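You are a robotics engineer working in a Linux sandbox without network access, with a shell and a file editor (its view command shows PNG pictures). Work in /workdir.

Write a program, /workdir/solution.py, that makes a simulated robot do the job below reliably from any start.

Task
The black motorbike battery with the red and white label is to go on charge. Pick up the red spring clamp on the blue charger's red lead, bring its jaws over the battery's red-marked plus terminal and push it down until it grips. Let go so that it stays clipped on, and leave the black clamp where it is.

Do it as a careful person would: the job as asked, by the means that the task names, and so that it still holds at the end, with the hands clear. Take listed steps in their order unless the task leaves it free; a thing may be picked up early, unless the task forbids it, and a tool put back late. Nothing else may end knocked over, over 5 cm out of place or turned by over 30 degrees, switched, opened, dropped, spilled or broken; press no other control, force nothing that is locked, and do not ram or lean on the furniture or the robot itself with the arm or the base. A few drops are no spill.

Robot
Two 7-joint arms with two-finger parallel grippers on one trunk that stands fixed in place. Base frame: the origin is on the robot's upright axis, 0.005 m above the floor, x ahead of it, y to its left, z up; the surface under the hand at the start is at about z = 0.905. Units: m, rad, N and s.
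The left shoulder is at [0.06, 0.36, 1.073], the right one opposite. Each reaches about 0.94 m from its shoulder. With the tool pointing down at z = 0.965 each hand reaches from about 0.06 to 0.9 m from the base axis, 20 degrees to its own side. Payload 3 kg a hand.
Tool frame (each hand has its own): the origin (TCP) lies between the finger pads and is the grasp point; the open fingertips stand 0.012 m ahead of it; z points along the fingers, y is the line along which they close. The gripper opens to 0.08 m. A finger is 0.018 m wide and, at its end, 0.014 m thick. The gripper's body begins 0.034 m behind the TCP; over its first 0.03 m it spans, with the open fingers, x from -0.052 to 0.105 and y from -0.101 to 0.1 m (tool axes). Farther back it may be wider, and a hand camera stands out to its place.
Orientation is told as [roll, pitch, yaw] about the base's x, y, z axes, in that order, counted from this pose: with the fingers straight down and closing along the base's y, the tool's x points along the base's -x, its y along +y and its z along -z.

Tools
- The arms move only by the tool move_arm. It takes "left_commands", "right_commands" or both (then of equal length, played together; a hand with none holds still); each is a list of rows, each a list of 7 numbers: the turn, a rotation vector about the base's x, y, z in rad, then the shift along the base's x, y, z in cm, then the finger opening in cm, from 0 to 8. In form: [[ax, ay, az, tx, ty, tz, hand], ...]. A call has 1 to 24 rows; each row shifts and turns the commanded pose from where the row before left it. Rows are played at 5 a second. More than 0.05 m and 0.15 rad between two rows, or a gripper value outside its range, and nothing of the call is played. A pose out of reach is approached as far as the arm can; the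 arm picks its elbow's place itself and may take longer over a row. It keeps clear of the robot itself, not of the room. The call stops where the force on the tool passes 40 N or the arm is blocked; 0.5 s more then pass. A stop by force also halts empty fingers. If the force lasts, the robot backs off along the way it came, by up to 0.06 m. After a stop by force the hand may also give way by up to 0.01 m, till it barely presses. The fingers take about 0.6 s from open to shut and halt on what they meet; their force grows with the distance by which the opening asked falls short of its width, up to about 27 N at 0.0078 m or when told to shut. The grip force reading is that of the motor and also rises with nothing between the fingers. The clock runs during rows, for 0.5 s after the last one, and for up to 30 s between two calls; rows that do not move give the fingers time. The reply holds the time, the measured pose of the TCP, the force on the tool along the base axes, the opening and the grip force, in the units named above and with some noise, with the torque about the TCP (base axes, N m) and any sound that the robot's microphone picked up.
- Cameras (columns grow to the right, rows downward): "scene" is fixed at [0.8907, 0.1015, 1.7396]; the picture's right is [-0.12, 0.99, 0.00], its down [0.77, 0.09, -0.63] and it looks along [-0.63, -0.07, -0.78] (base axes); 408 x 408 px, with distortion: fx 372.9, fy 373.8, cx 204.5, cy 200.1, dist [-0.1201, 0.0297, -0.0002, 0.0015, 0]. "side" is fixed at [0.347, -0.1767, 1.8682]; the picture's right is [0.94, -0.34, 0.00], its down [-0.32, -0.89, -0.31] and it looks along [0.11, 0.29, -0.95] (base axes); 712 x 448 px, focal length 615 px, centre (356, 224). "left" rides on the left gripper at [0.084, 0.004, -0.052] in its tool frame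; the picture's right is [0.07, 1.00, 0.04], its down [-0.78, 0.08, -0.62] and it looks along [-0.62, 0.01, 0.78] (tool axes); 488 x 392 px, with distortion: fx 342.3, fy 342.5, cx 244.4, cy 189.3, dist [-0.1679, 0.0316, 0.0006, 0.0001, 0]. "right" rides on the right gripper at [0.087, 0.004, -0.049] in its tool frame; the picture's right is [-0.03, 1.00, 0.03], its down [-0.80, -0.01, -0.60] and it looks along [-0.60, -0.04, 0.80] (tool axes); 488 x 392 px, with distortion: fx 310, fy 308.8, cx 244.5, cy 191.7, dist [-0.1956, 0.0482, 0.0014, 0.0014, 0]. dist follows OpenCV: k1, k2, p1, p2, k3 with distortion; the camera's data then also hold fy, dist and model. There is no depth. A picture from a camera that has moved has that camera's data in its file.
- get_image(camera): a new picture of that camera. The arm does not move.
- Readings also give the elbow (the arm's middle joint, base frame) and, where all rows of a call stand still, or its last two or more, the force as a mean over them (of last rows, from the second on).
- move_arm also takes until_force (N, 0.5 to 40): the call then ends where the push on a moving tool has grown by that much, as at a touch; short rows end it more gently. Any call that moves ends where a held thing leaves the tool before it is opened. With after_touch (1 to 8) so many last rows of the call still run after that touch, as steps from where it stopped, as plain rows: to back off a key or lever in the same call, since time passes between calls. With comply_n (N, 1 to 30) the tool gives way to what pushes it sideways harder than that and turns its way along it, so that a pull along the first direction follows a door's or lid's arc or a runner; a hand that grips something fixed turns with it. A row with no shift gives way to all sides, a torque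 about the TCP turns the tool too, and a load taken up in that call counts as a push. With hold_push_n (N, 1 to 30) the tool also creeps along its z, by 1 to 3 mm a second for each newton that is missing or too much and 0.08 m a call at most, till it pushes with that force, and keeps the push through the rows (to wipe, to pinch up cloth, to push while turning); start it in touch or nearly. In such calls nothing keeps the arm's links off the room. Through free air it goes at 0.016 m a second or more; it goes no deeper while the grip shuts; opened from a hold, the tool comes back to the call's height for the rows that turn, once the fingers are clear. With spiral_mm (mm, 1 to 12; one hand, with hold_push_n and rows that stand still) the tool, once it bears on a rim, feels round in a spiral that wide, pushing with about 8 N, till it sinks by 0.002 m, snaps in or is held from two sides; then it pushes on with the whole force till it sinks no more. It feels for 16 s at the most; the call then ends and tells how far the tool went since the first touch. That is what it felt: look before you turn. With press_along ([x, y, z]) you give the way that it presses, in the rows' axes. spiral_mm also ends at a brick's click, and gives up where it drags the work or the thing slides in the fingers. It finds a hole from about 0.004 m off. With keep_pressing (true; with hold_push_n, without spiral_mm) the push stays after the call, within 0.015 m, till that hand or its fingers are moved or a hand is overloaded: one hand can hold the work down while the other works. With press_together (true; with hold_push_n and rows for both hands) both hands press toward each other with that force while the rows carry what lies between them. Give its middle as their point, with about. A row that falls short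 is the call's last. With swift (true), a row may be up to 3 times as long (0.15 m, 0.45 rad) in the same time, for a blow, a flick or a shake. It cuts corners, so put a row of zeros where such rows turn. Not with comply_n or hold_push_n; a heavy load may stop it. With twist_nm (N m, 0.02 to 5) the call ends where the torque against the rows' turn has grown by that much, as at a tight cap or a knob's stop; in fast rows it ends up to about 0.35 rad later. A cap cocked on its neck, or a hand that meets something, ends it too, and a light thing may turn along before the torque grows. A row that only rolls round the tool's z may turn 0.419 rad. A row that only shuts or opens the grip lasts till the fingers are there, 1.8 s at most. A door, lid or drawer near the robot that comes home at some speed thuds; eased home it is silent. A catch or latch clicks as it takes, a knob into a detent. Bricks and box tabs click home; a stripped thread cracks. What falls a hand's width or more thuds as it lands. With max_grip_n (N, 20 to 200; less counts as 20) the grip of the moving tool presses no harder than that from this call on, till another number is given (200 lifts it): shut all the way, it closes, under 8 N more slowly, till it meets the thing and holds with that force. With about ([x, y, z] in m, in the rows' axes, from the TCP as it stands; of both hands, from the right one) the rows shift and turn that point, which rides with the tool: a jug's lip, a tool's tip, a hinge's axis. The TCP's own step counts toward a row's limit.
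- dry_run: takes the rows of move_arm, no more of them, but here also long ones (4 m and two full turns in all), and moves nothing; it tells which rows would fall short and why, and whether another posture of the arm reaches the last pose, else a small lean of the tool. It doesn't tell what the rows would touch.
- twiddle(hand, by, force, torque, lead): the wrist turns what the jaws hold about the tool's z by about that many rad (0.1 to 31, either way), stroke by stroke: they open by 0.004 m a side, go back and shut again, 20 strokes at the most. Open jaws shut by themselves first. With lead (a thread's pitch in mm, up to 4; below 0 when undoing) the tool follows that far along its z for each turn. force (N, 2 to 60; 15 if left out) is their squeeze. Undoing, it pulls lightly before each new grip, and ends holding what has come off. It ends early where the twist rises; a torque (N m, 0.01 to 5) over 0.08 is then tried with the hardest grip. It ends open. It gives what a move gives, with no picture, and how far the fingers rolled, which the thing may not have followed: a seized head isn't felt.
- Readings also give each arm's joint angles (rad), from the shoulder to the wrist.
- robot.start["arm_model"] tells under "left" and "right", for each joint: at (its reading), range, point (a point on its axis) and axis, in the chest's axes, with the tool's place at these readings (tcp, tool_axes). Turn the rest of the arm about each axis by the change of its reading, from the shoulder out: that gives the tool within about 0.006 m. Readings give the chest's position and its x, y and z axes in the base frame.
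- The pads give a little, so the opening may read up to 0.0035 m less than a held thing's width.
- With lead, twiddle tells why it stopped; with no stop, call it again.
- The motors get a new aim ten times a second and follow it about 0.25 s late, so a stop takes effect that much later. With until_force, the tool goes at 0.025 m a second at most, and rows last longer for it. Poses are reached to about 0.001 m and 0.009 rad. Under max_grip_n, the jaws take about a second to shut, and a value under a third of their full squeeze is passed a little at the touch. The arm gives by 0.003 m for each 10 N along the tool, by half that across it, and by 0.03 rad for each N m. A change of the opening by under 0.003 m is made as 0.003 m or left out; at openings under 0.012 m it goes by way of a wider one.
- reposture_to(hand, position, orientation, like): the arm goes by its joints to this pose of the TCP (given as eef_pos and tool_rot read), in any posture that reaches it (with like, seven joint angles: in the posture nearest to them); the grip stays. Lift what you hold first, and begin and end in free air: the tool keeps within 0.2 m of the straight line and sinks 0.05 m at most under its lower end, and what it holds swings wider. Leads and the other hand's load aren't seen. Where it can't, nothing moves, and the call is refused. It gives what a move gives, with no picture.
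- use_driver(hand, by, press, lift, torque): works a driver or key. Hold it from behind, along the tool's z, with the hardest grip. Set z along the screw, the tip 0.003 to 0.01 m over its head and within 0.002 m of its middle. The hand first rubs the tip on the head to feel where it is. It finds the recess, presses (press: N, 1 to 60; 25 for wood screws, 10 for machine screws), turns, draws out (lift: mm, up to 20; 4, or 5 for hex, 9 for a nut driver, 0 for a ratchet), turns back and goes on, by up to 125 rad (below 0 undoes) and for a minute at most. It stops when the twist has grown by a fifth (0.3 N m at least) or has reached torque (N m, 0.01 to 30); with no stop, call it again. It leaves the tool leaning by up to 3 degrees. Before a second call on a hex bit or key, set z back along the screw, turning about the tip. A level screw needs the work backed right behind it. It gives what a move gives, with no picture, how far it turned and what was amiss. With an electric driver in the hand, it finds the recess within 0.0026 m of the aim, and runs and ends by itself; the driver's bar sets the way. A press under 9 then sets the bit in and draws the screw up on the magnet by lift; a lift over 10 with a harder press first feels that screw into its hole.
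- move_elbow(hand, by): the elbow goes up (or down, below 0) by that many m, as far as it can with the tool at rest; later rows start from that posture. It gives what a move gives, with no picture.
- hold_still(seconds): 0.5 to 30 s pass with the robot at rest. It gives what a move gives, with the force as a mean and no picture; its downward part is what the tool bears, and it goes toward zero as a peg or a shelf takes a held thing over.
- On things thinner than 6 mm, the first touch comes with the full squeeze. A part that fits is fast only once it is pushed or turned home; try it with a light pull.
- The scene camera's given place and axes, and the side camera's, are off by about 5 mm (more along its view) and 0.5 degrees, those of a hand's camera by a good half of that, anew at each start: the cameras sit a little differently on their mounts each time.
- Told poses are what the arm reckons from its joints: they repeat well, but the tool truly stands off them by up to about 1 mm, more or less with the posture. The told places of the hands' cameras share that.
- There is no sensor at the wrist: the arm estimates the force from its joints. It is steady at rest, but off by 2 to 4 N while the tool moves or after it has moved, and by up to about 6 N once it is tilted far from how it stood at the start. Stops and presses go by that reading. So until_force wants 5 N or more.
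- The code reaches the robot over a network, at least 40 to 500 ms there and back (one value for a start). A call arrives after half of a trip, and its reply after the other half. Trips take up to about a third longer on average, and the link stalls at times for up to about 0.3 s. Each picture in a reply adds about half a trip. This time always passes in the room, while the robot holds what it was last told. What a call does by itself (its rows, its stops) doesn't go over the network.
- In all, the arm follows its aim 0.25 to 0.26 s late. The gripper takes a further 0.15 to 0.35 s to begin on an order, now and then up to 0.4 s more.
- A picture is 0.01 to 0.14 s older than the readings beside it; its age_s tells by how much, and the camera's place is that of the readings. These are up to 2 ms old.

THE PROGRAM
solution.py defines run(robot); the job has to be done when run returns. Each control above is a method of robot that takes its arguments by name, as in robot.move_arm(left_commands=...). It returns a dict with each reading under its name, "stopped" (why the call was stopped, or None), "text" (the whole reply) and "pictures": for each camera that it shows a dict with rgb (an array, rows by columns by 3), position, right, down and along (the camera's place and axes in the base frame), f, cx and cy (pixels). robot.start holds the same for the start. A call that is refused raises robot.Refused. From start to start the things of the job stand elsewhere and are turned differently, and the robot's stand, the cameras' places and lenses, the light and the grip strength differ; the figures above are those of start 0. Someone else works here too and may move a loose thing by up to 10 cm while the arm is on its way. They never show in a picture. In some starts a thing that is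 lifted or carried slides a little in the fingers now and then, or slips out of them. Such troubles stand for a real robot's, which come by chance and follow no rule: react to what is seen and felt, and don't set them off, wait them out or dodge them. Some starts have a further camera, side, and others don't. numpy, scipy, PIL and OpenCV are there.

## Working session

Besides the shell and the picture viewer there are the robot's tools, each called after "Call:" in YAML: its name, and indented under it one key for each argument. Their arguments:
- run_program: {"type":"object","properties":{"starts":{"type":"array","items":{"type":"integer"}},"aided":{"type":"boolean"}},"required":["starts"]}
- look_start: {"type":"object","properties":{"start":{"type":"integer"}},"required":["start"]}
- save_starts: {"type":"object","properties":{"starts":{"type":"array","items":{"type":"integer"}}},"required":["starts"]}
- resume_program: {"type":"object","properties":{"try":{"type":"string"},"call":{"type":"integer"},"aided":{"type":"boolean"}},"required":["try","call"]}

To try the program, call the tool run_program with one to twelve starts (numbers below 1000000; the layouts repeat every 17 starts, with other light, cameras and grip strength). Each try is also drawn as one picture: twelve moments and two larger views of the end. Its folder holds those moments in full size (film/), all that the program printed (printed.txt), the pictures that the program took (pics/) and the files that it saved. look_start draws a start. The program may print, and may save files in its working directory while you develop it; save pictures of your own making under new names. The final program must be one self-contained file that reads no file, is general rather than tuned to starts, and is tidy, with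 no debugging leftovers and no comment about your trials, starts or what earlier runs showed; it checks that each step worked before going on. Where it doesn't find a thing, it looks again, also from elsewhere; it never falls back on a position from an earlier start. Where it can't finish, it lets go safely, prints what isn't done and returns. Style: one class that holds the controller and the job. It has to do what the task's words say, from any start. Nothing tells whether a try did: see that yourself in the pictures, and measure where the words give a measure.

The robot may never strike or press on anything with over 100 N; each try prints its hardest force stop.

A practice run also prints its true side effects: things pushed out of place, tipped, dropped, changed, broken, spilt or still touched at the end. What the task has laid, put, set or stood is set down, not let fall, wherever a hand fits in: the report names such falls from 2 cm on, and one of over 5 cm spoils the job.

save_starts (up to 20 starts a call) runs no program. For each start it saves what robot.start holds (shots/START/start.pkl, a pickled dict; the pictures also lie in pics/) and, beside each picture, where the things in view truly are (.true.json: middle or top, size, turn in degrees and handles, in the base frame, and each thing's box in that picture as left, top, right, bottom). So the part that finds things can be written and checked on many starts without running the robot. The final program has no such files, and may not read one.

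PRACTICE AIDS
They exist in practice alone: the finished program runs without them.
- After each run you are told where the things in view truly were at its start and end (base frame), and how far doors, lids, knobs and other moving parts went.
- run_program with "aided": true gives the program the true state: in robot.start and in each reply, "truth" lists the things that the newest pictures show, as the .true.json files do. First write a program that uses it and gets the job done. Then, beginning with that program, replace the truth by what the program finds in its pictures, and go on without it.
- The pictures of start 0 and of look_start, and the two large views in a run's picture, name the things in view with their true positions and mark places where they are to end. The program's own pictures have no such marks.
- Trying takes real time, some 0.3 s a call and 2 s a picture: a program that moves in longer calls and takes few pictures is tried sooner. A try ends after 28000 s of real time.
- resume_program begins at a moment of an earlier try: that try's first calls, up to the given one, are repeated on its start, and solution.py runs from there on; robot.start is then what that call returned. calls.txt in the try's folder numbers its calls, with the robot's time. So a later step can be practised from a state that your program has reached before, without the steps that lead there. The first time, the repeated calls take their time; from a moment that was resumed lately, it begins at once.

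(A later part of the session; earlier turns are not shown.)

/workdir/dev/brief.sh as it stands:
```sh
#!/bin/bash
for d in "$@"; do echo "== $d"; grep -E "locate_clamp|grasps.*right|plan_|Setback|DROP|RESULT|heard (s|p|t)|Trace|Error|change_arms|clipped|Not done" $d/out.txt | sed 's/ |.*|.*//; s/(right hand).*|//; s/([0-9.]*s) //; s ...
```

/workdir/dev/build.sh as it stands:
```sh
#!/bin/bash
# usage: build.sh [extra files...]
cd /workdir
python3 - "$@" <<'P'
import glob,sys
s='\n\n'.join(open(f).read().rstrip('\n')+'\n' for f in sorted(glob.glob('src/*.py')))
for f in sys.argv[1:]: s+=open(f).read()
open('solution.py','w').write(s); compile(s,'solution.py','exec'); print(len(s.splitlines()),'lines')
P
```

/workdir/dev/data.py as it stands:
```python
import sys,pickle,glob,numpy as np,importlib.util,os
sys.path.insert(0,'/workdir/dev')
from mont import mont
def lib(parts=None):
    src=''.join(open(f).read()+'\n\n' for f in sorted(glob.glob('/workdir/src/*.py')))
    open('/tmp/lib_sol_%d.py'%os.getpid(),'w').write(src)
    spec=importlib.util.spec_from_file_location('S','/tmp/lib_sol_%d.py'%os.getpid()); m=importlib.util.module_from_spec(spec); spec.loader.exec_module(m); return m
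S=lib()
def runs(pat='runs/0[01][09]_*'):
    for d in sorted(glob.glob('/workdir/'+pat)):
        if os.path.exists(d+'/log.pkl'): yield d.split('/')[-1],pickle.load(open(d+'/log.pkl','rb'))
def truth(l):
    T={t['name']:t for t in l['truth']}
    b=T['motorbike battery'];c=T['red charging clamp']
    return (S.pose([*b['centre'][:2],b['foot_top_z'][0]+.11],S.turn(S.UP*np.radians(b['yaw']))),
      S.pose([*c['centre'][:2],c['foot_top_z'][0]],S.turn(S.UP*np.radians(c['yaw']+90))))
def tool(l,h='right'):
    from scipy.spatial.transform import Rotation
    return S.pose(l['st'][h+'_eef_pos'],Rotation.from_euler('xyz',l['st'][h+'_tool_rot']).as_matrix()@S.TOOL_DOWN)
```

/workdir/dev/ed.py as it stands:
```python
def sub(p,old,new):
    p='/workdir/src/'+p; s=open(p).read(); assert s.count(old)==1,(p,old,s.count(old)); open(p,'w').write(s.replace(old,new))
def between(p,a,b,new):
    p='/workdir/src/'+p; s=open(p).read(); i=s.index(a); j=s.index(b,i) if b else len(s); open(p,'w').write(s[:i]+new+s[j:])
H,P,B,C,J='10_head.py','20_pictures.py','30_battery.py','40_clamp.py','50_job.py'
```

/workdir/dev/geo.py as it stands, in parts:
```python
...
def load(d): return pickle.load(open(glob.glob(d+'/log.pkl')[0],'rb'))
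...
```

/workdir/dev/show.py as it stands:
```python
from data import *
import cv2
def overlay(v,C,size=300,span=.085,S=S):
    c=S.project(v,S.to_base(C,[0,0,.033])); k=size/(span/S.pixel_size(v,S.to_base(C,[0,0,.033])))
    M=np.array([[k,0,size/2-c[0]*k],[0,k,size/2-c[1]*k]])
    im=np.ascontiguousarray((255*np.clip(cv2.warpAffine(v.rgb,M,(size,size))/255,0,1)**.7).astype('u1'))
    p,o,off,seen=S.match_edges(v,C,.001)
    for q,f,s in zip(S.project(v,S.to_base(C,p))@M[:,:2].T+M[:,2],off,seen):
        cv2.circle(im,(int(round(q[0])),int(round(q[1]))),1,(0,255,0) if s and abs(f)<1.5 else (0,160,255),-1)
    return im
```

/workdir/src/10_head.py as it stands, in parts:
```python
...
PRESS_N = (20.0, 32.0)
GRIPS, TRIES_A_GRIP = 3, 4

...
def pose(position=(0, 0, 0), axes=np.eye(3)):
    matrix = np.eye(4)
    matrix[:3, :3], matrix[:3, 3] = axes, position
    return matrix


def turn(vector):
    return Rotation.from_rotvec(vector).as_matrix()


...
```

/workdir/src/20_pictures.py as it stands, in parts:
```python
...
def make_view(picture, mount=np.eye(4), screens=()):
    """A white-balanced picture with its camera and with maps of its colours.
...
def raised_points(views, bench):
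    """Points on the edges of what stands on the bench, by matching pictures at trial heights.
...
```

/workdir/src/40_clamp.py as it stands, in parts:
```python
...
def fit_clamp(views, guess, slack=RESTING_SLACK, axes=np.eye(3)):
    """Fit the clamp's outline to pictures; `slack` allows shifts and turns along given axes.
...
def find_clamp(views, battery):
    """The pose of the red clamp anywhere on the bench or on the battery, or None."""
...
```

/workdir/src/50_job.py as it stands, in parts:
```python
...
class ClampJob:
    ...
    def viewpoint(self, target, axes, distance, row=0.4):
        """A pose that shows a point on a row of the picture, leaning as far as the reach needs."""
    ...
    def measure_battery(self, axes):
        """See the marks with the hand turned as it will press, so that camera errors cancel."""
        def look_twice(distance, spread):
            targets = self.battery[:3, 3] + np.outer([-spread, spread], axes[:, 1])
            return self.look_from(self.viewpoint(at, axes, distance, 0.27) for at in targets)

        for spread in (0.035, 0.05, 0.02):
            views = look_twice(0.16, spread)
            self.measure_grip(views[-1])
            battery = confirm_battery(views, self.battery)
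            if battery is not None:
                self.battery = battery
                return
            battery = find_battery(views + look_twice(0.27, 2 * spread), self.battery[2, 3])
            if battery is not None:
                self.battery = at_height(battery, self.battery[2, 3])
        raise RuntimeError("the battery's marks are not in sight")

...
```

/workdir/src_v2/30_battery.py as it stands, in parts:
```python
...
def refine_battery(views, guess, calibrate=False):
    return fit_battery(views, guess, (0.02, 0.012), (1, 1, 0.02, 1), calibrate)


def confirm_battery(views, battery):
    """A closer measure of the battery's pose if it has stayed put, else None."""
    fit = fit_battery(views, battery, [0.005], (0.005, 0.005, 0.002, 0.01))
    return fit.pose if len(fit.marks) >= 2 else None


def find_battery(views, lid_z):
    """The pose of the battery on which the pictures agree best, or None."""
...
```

```bash
cd /workdir; dev/brief.sh runs/025_*; grep -h -E "measure_|dry|calib" runs/025_*/out.txt | cut -c1-170
```

```text
== runs/025_start0
t=3.4 change_arms 
t=39.6 locate_clamp [585.05 -54.77 936.57] z [0. 0. 1.] err [ 1.05 -1.77 -0.43] tilt 0
t=39.6 grasps right 0.1 w32 h45 p0.00 yaw1.6
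t=66.6 plan_press yaw -1.53 lean [ 0.31  0.01 -0.  ] stretch 0.465
   t=79.1 STOP stopped in row 7 (left hand): the force on the tool changed by as much as was asked; the commanded p | heard snap 20.0
The red clamp is clipped to the plus terminal.
== runs/025_start15
t=3.1 change_arms 
t=44.8 locate_clamp [634.3  -61.88 938.11] z [ 0. -0.  1.] err [0.3  0.12 0.11] tilt 0
t=44.8 grasps right 0.1 w32 h45 p0.00 yaw1.7
t=72.5 plan_press yaw -1.47 lean [ 0.   -0.01  0.  ] stretch 0.460
   t=93.7 STOP stopped in row 7 (left hand): the force on the tool changed by as much as was asked; the commanded p | heard snap 20.0
The red clamp is clipped to the plus terminal.
t=24.6 calibrate_on (0.4s) True [-0.42 -1.37  9.8 ] [0.04 0.02 0.01]
t=66.6 measure_grip (0.0s) foot [-14.77   0.27  49.94] pitch -17.5 q 0.93 miss [ 110.49 -202.88   30.96] tilt 0.4 TRUE miss [ 110.   -204.31   30.5 ] tilt 0
t=70.8 measure_grip (0.0s) foot [-15.01   0.17  50.31] pitch -17.3 q 0.94 miss [ 52.49 -92.93  29.94] tilt 0.4 TRUE miss [ 52.   -94.31  29.5 ] tilt 0
t=70.8 measure_battery (0.1s) [ 491.47   99.25 1015.35] yaw 108.1 err [0.47 0.25 0.35]
t=77.0 measure_grip (0.0s) foot [-14.51  -0.03  50.05] pitch -17.6 q 0.94 miss [0.38 0.3  2.14] tilt 0.5 TRUE miss [-0.   -0.31  1.5 ] tilt 0
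t=28.2 calibrate_on (0.4s) True [-0.15  1.24 -2.73] [-0.02 -0.02 -0.01]
t=72.5 measure_grip (0.0s) foot [ 1.85 -0.21 46.47] pitch -0.1 q 0.90 miss [ 174.32 -128.57   32.47] tilt 0.4 TRUE miss [ 175.  -129.    32.5] tilt 0
t=79.9 measure_grip (0.0s) foot [ 1.41  0.15 47.05] pitch 0.7 q 0.92 miss [-22.52 -28.11  38.4 ] tilt 1.0 TRUE miss [-22.  -28.   38.5] tilt 0
t=79.9 measure_battery (0.1s) [ 405.7    65.94 1015.1 ] yaw 0.5 err [ 0.7  -0.06  0.1 ]
t=85.7 measure_grip (0.0s) foot [ 1.45  0.11 46.88] pitch 0.6 q 0.90 miss [ 1.21 -1.48  1.81] tilt 0.2 TRUE miss [ 2.  -1.   1.5] tilt 1
t=91.2 measure_grip (0.0s) foot [ 1.23  0.06 46.7 ] pitch 0.2 q 0.92 miss [-0.01  0.1   1.89] tilt 0.5 TRUE miss [0.  1.  1.5] tilt 1
```

```bash
cd /workdir; grep -E "STOP|set_fingers|measure_|Setback|plan_" runs/024_start14/out.txt | cut -c1-170; cd dev; cat > t13.py <<'P'
from show import *
L=pickle.load(open('../runs/024_start14/log.pkl','rb'))
T=[l for l in L if l['tag']=='look_twice'][:12]
tiles=[cv2.resize(np.ascontiguousarray(l['pic']['rgb'][...,::-1]),None,fx=.75,fy=.75) for l in T]
cv2.imwrite('z.png',np.vstack([np.hstack(tiles[i:i+4]) for i in (0,4,8)]))
P
python3 t13.py
```

```text
Setback: the clamp is no longer where it was seen
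t=94.6 set_fingers (0.0s) (0,) gap 0.0321 F 30.7
   t=95.9 STOP stopped in row 4 (right hand): the held thing left the tool; the commanded pose is now the measured  | heard None None
t=97.0 set_fingers (0.0s) (0.044,) gap 0.0439 F 0.0
Setback: the clamp slipped out of the fingers
t=144.0 set_fingers (0.0s) (0,) gap 0.0321 F 30.7
   t=145.3 STOP stopped in row 4 (right hand): the held thing left the tool; the commanded pose is now the measured  | heard None None
t=146.7 set_fingers (0.0s) (0.044,) gap 0.0443 F 0.0
Setback: the clamp slipped out of the fingers
t=191.9 set_fingers (0.0s) (0,) gap 0.022 F 30.8
   t=193.3 STOP stopped in row 5 (right hand): the held thing left the tool; the commanded pose is now the measured  | heard None None
t=194.6 set_fingers (0.0s) (0.044,) gap 0.0445 F 0.0
Setback: the clamp slipped out of the fingers
t=240.1 set_fingers (0.0s) (0,) gap 0.022 F 30.9
   t=241.5 STOP stopped in row 5 (right hand): the held thing left the tool; the commanded pose is now the measured  | heard None None
t=242.9 set_fingers (0.0s) (0.044,) gap 0.0443 F 0.0
Setback: the clamp slipped out of the fingers
t=287.4 set_fingers (0.0s) (0,) gap 0.022 F 31.2
t=289.6 measure_grip (0.8s) foot [-0.81 -0.18 46.5 ] pitch 1.1 q 0.18 miss [  58.94 -134.95   30.97] tilt 1.4 TRUE miss [  61.   -135.69   32.5 ] tilt 0
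t=289.6 plan_press (0.0s) yaw 3.07 lean [-0.01  0.02  0.  ] stretch 0.564
t=296.5 measure_grip (0.9s) foot [ 0.84  0.29 44.59] pitch 1.0 q 0.21 miss [-73.55  31.14  45.78] tilt 0.1 TRUE miss [-139.     -4.69   45.5 ] tilt 1
t=310.0 measure_grip (0.8s) foot [ 1.21 -0.12 44.92] pitch 1.5 q 0.31 miss [-74.84  16.52  45.74] tilt 0.4 TRUE miss [-141.    -19.69   45.5 ] tilt 1
t=323.5 measure_grip (0.8s) foot [ 0.52  0.45 45.6 ] pitch 1.2 q 0.23 miss [-73.49  46.3   45.98] tilt 0.2 TRUE miss [-139.     10.31   46.5 ] tilt 1
Setback: the battery's marks are not in sight
t=328.2 plan_press (0.0s) yaw 3.07 lean [-0.01  0.02  0.  ] stretch 0.563
t=334.9 measure_grip (0.9s) foot [ 1.02  0.31 44.67] pitch 1.4 q 0.37 miss [-73.65  30.79  46.89] tilt 0.4 TRUE miss [-139.     -4.69   46.5 ] tilt 1
t=349.1 measure_grip (0.9s) foot [ 1.11  0.25 44.24] pitch 1.2 q 0.34 miss [-74.92  15.85  47.42] tilt 0.3 TRUE miss [-141.    -19.69   47.5 ] tilt 2
t=362.5 measure_grip (0.8s) foot [ 1.85 -0.17 44.3 ] pitch 1.4 q 0.39 miss [-71.88  46.93  46.74] tilt 0.3 TRUE miss [-138.     11.31   46.5 ] tilt 2
Setback: the battery's marks are not in sight
t=367.1 plan_press (0.0s) yaw 3.85 lean [-0.02  0.01  0.  ] stretch 0.562
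t=373.7 measure_grip (0.0s) foot [ 0.34  0.97 44.39] pitch -0.4 q 0.86 miss [-50.96   4.87  46.79] tilt 1.7 TRUE miss [-116.    -30.69   46.5 ] tilt 2
t=386.4 measure_grip (0.0s) foot [ 0.63  0.63 43.99] pitch -0.4 q 0.85 miss [-41.07  -6.43  47.69] tilt 1.8 TRUE miss [-107.    -41.69   47.5 ] tilt 2
t=399.5 measure_grip (0.0s) foot [ 0.23  0.39 44.59] pitch -0.5 q 0.88 miss [-61.26  16.91  47.39] tilt 1.8 TRUE miss [-127.    -18.69   47.5 ] tilt 2
Setback: the battery's marks are not in sight
t=403.5 plan_rest (19.1s) [676.99 -75.4  966.66] clamp z [ 0. -0.  1.] yaw 3.14
   t=437.1 STOP stopped in row 9 (right hand): the force on the tool changed by as much as was asked; the commanded  | heard None 7.0
t=438.3 set_fingers (0.0s) (0.044,) gap 0.0439 F 0.0
t=495.0 set_fingers (0.0s) (0,) gap 0.032 F 31.1
t=497.7 measure_grip (0.0s) foot [ 0.58  0.16 49.41] pitch -1.1 q 0.97 miss [  50.85 -119.43   32.14] tilt 11.0 TRUE miss [  46.   -123.69   29.5 ] tilt 11
t=497.7 plan_press (0.0s) yaw 1.90 lean [-0.02 -0.    0.  ] stretch 0.629
t=503.0 measure_grip (0.0s) foot [ 0.05 -0.38 50.64] pitch -1.3 q 0.95 miss [-49.85  88.94  38.68] tilt 0.4 TRUE miss [-49.    86.31  37.5 ] tilt 1
t=503.0 measure_battery (0.1s) [ 574.61  104.37 1029.59] yaw -72.0 err [-0.39  0.37 -0.41]
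t=509.9 measure_grip (0.0s) foot [ 0.18  0.27 50.43] pitch -0.2 q 0.95 miss [-2.41 -0.26 -9.5 ] tilt 1.2 TRUE miss [ 42.   -24.69  -9.5 ] tilt 0
t=515.3 measure_grip (0.0s) foot [-0.19 -0.05 50.62] pitch -0.6 q 0.95 miss [ 0.48 -0.3  -9.92] tilt 0.2 TRUE miss [ 45.   -25.69  -9.5 ] tilt 1
t=520.7 measure_grip (0.0s) foot [ 0.06  0.08 50.12] pitch -0.6 q 0.95 miss [ 0.05  0.53 -9.71] tilt 0.3 TRUE miss [ 45.   -24.69  -9.5 ] tilt 1
t=526.2 measure_grip (0.0s) foot [ 0.16  0.14 50.18] pitch -0.6 q 0.94 miss [  0.23  -0.39 -10.37] tilt 0.2 TRUE miss [ 45.   -25.69 -10.5 ] tilt 1
Setback: the jaws did not come to rest on the plus post
t=527.5 plan_press (0.0s) yaw 1.91 lean [-0.01  0.    0.  ] stretch 0.649
t=531.5 measure_grip (0.0s) foot [-0.33  0.05 51.12] pitch -1.1 q 0.93 miss [-58.48  84.82  37.89] tilt 0.5 TRUE miss [-14.    59.31  38.5 ] tilt 1
t=544.0 measure_grip (0.0s) foot [-0.17  0.23 50.74] pitch -1.2 q 0.96 miss [-64.37  84.43  38.27] tilt 0.6 TRUE miss [-63.    84.31  38.5 ] tilt 1
t=544.0 measure_battery (5.1s) [ 574.4   104.28 1029.82] yaw -72.0 err [-0.6   0.28 -0.18]
   t=549.6 STOP stopped in row 8 (right hand): the force on the tool changed by as much as was asked; the commanded  | heard None 7.0
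t=549.6 measure_grip (0.0s) foot [-0.21  0.14 50.69] pitch -1.1 q 0.94 miss [-0.35  0.51  0.7 ] tilt 0.5 TRUE miss [ 0.   -0.69  1.5 ] tilt 1
   t=552.0 STOP stopped in row 8 (right hand): the force on the tool changed by as much as was asked; the commanded  | heard snap 20.0
t=553.6 set_fingers (0.0s) (0.054,) gap 0.054 F 0.0
```

View /workdir/dev/z.png

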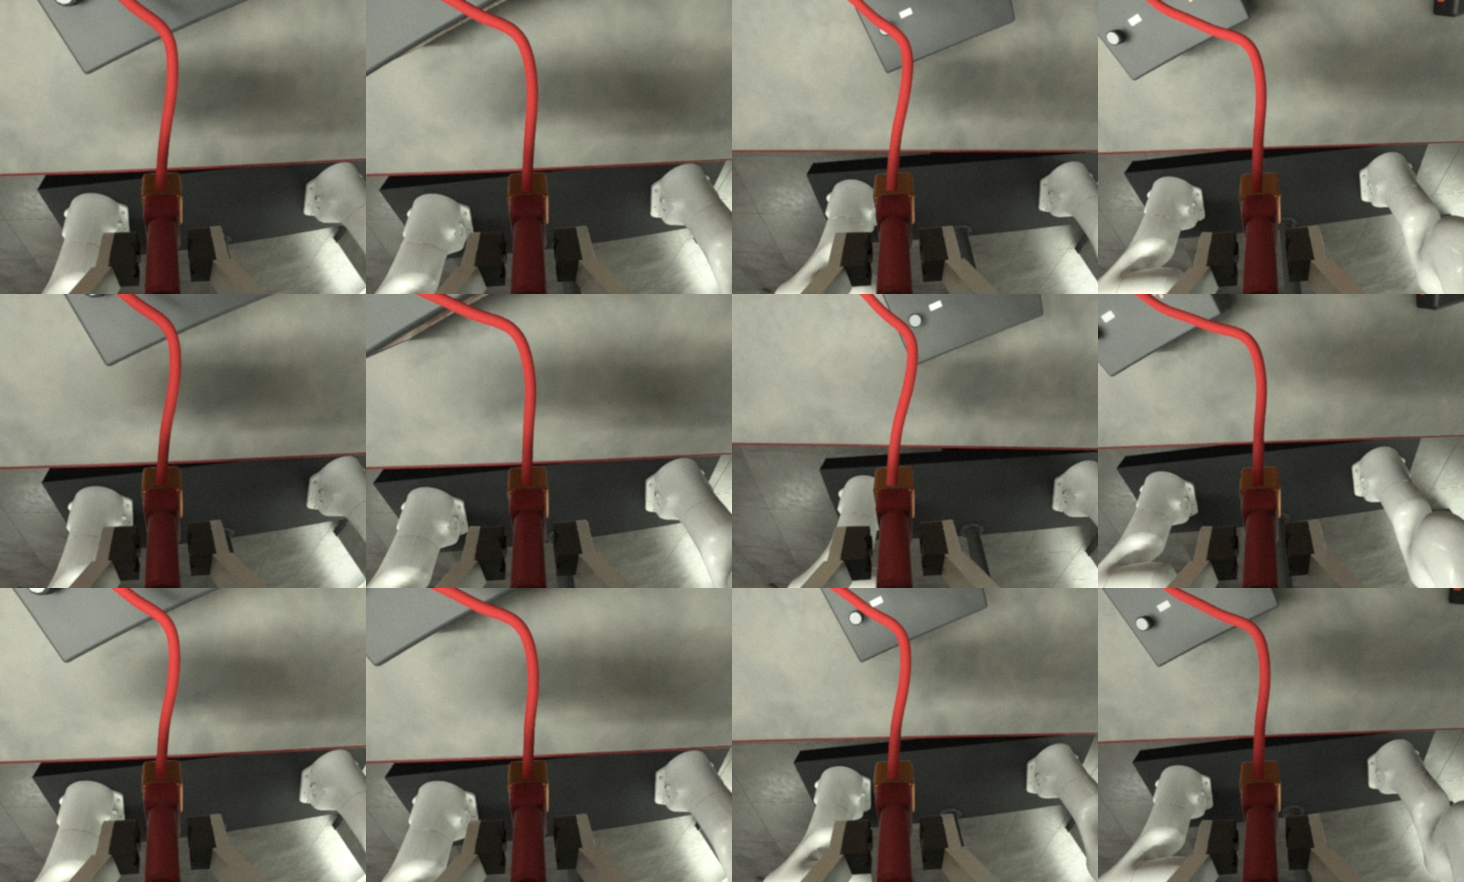

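```bash
cd /workdir/dev; python3 - <<'E'
from ed import *
sub(J,'def look_twice(distance, spread):','def look_twice(spread, distance, row):')
sub(J,'self.viewpoint(at, axes, distance, 0.27) for','self.viewpoint(at, axes, distance, row) for')
sub(J,'views = look_twice(0.16, spread)','views = look_twice(spread, 0.16, 0.27)')
sub(J,'look_twice(0.27, 2 * spread)','look_twice(1.5 * spread, 0.3, 0.5)')
sub(H,'GRIPS, TRIES_A_GRIP = 3, 4','GRIPS, TRIES_A_GRIP = 5, 4')
E
cat > fuzz.py <<'P'
from show import *
import traceback,warnings
warnings.simplefilter('error')
L=pickle.load(open('../runs/021_start102/log.pkl','rb'))
rng=np.random.default_rng(0)
def V(mode):
    out=[]
    for l in L[8:12]:
        p=dict(l['pic'])
        p['rgb']={'black':p['rgb']*0,'white':p['rgb']*0+255,'noise':rng.integers(0,255,p['rgb'].shape).astype('u1'),'red':p['rgb']*0+np.uint8([200,20,20]),'same':p['rgb']}[mode]
        out.append(S.make_view(p,l['mount'],l['screens']))
    return out
B=L[12]['battery']
for mode in ('black','white','noise','red'):
    v=V(mode)
    for n,f in dict(fb=lambda:S.find_battery(v,1.02),cb=lambda:S.confirm_battery(v,B),rb=lambda:len(S.refine_battery(v,B,True).marks),fc=lambda:S.find_clamp(v,B),rp=lambda:S.raised_points(v,.91).shape).items():
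        try: print(mode,n,f())
        except Exception: print(mode,n,traceback.format_exc()[-300:])
v=V('same'); bad=0
for k in range(300):
    C=S.pose(v[0].frame[:3,3]+rng.normal(size=3)*rng.choice([.02,.1,.5]),S.turn(rng.normal(size=3)))
    try: S.fit_clamp(v[:1],C); 
    except Exception: bad+=1; e=traceback.format_exc()[-400:]
    if k<40:
        try: S.confirm_battery(v[:1],C)
        except Exception: bad+=1; e=traceback.format_exc()[-400:]
print(bad, e if bad else '')
P
python3 fuzz.py
```

```text
black fb None
black cb None
black rb 0
black fc None
black rp (0, 3)
white fb None
white cb None
white rb 0
white fc None
white rp (0, 3)
noise fb None
noise cb None
noise rb 0
noise fc None
noise rp (0, 3)
red fb None
red cb None
red rb 0
red fc None
red rp (0, 3)
0 Exception ignored in: <_io.FileIO name='../runs/021_start102/log.pkl' mode='rb' closefd=True>
Traceback (most recent call last):
  File "/workdir/dev/fuzz.py", line 4, in <module>
    L=pickle.load(open('../runs/021_start102/log.pkl','rb'))
ResourceWarning: unclosed file <_io.BufferedReader name='../runs/021_start102/log.pkl'>
```

```bash
cd /workdir; dev/build.sh dev/trace.py
```

```text
1147 lines
```

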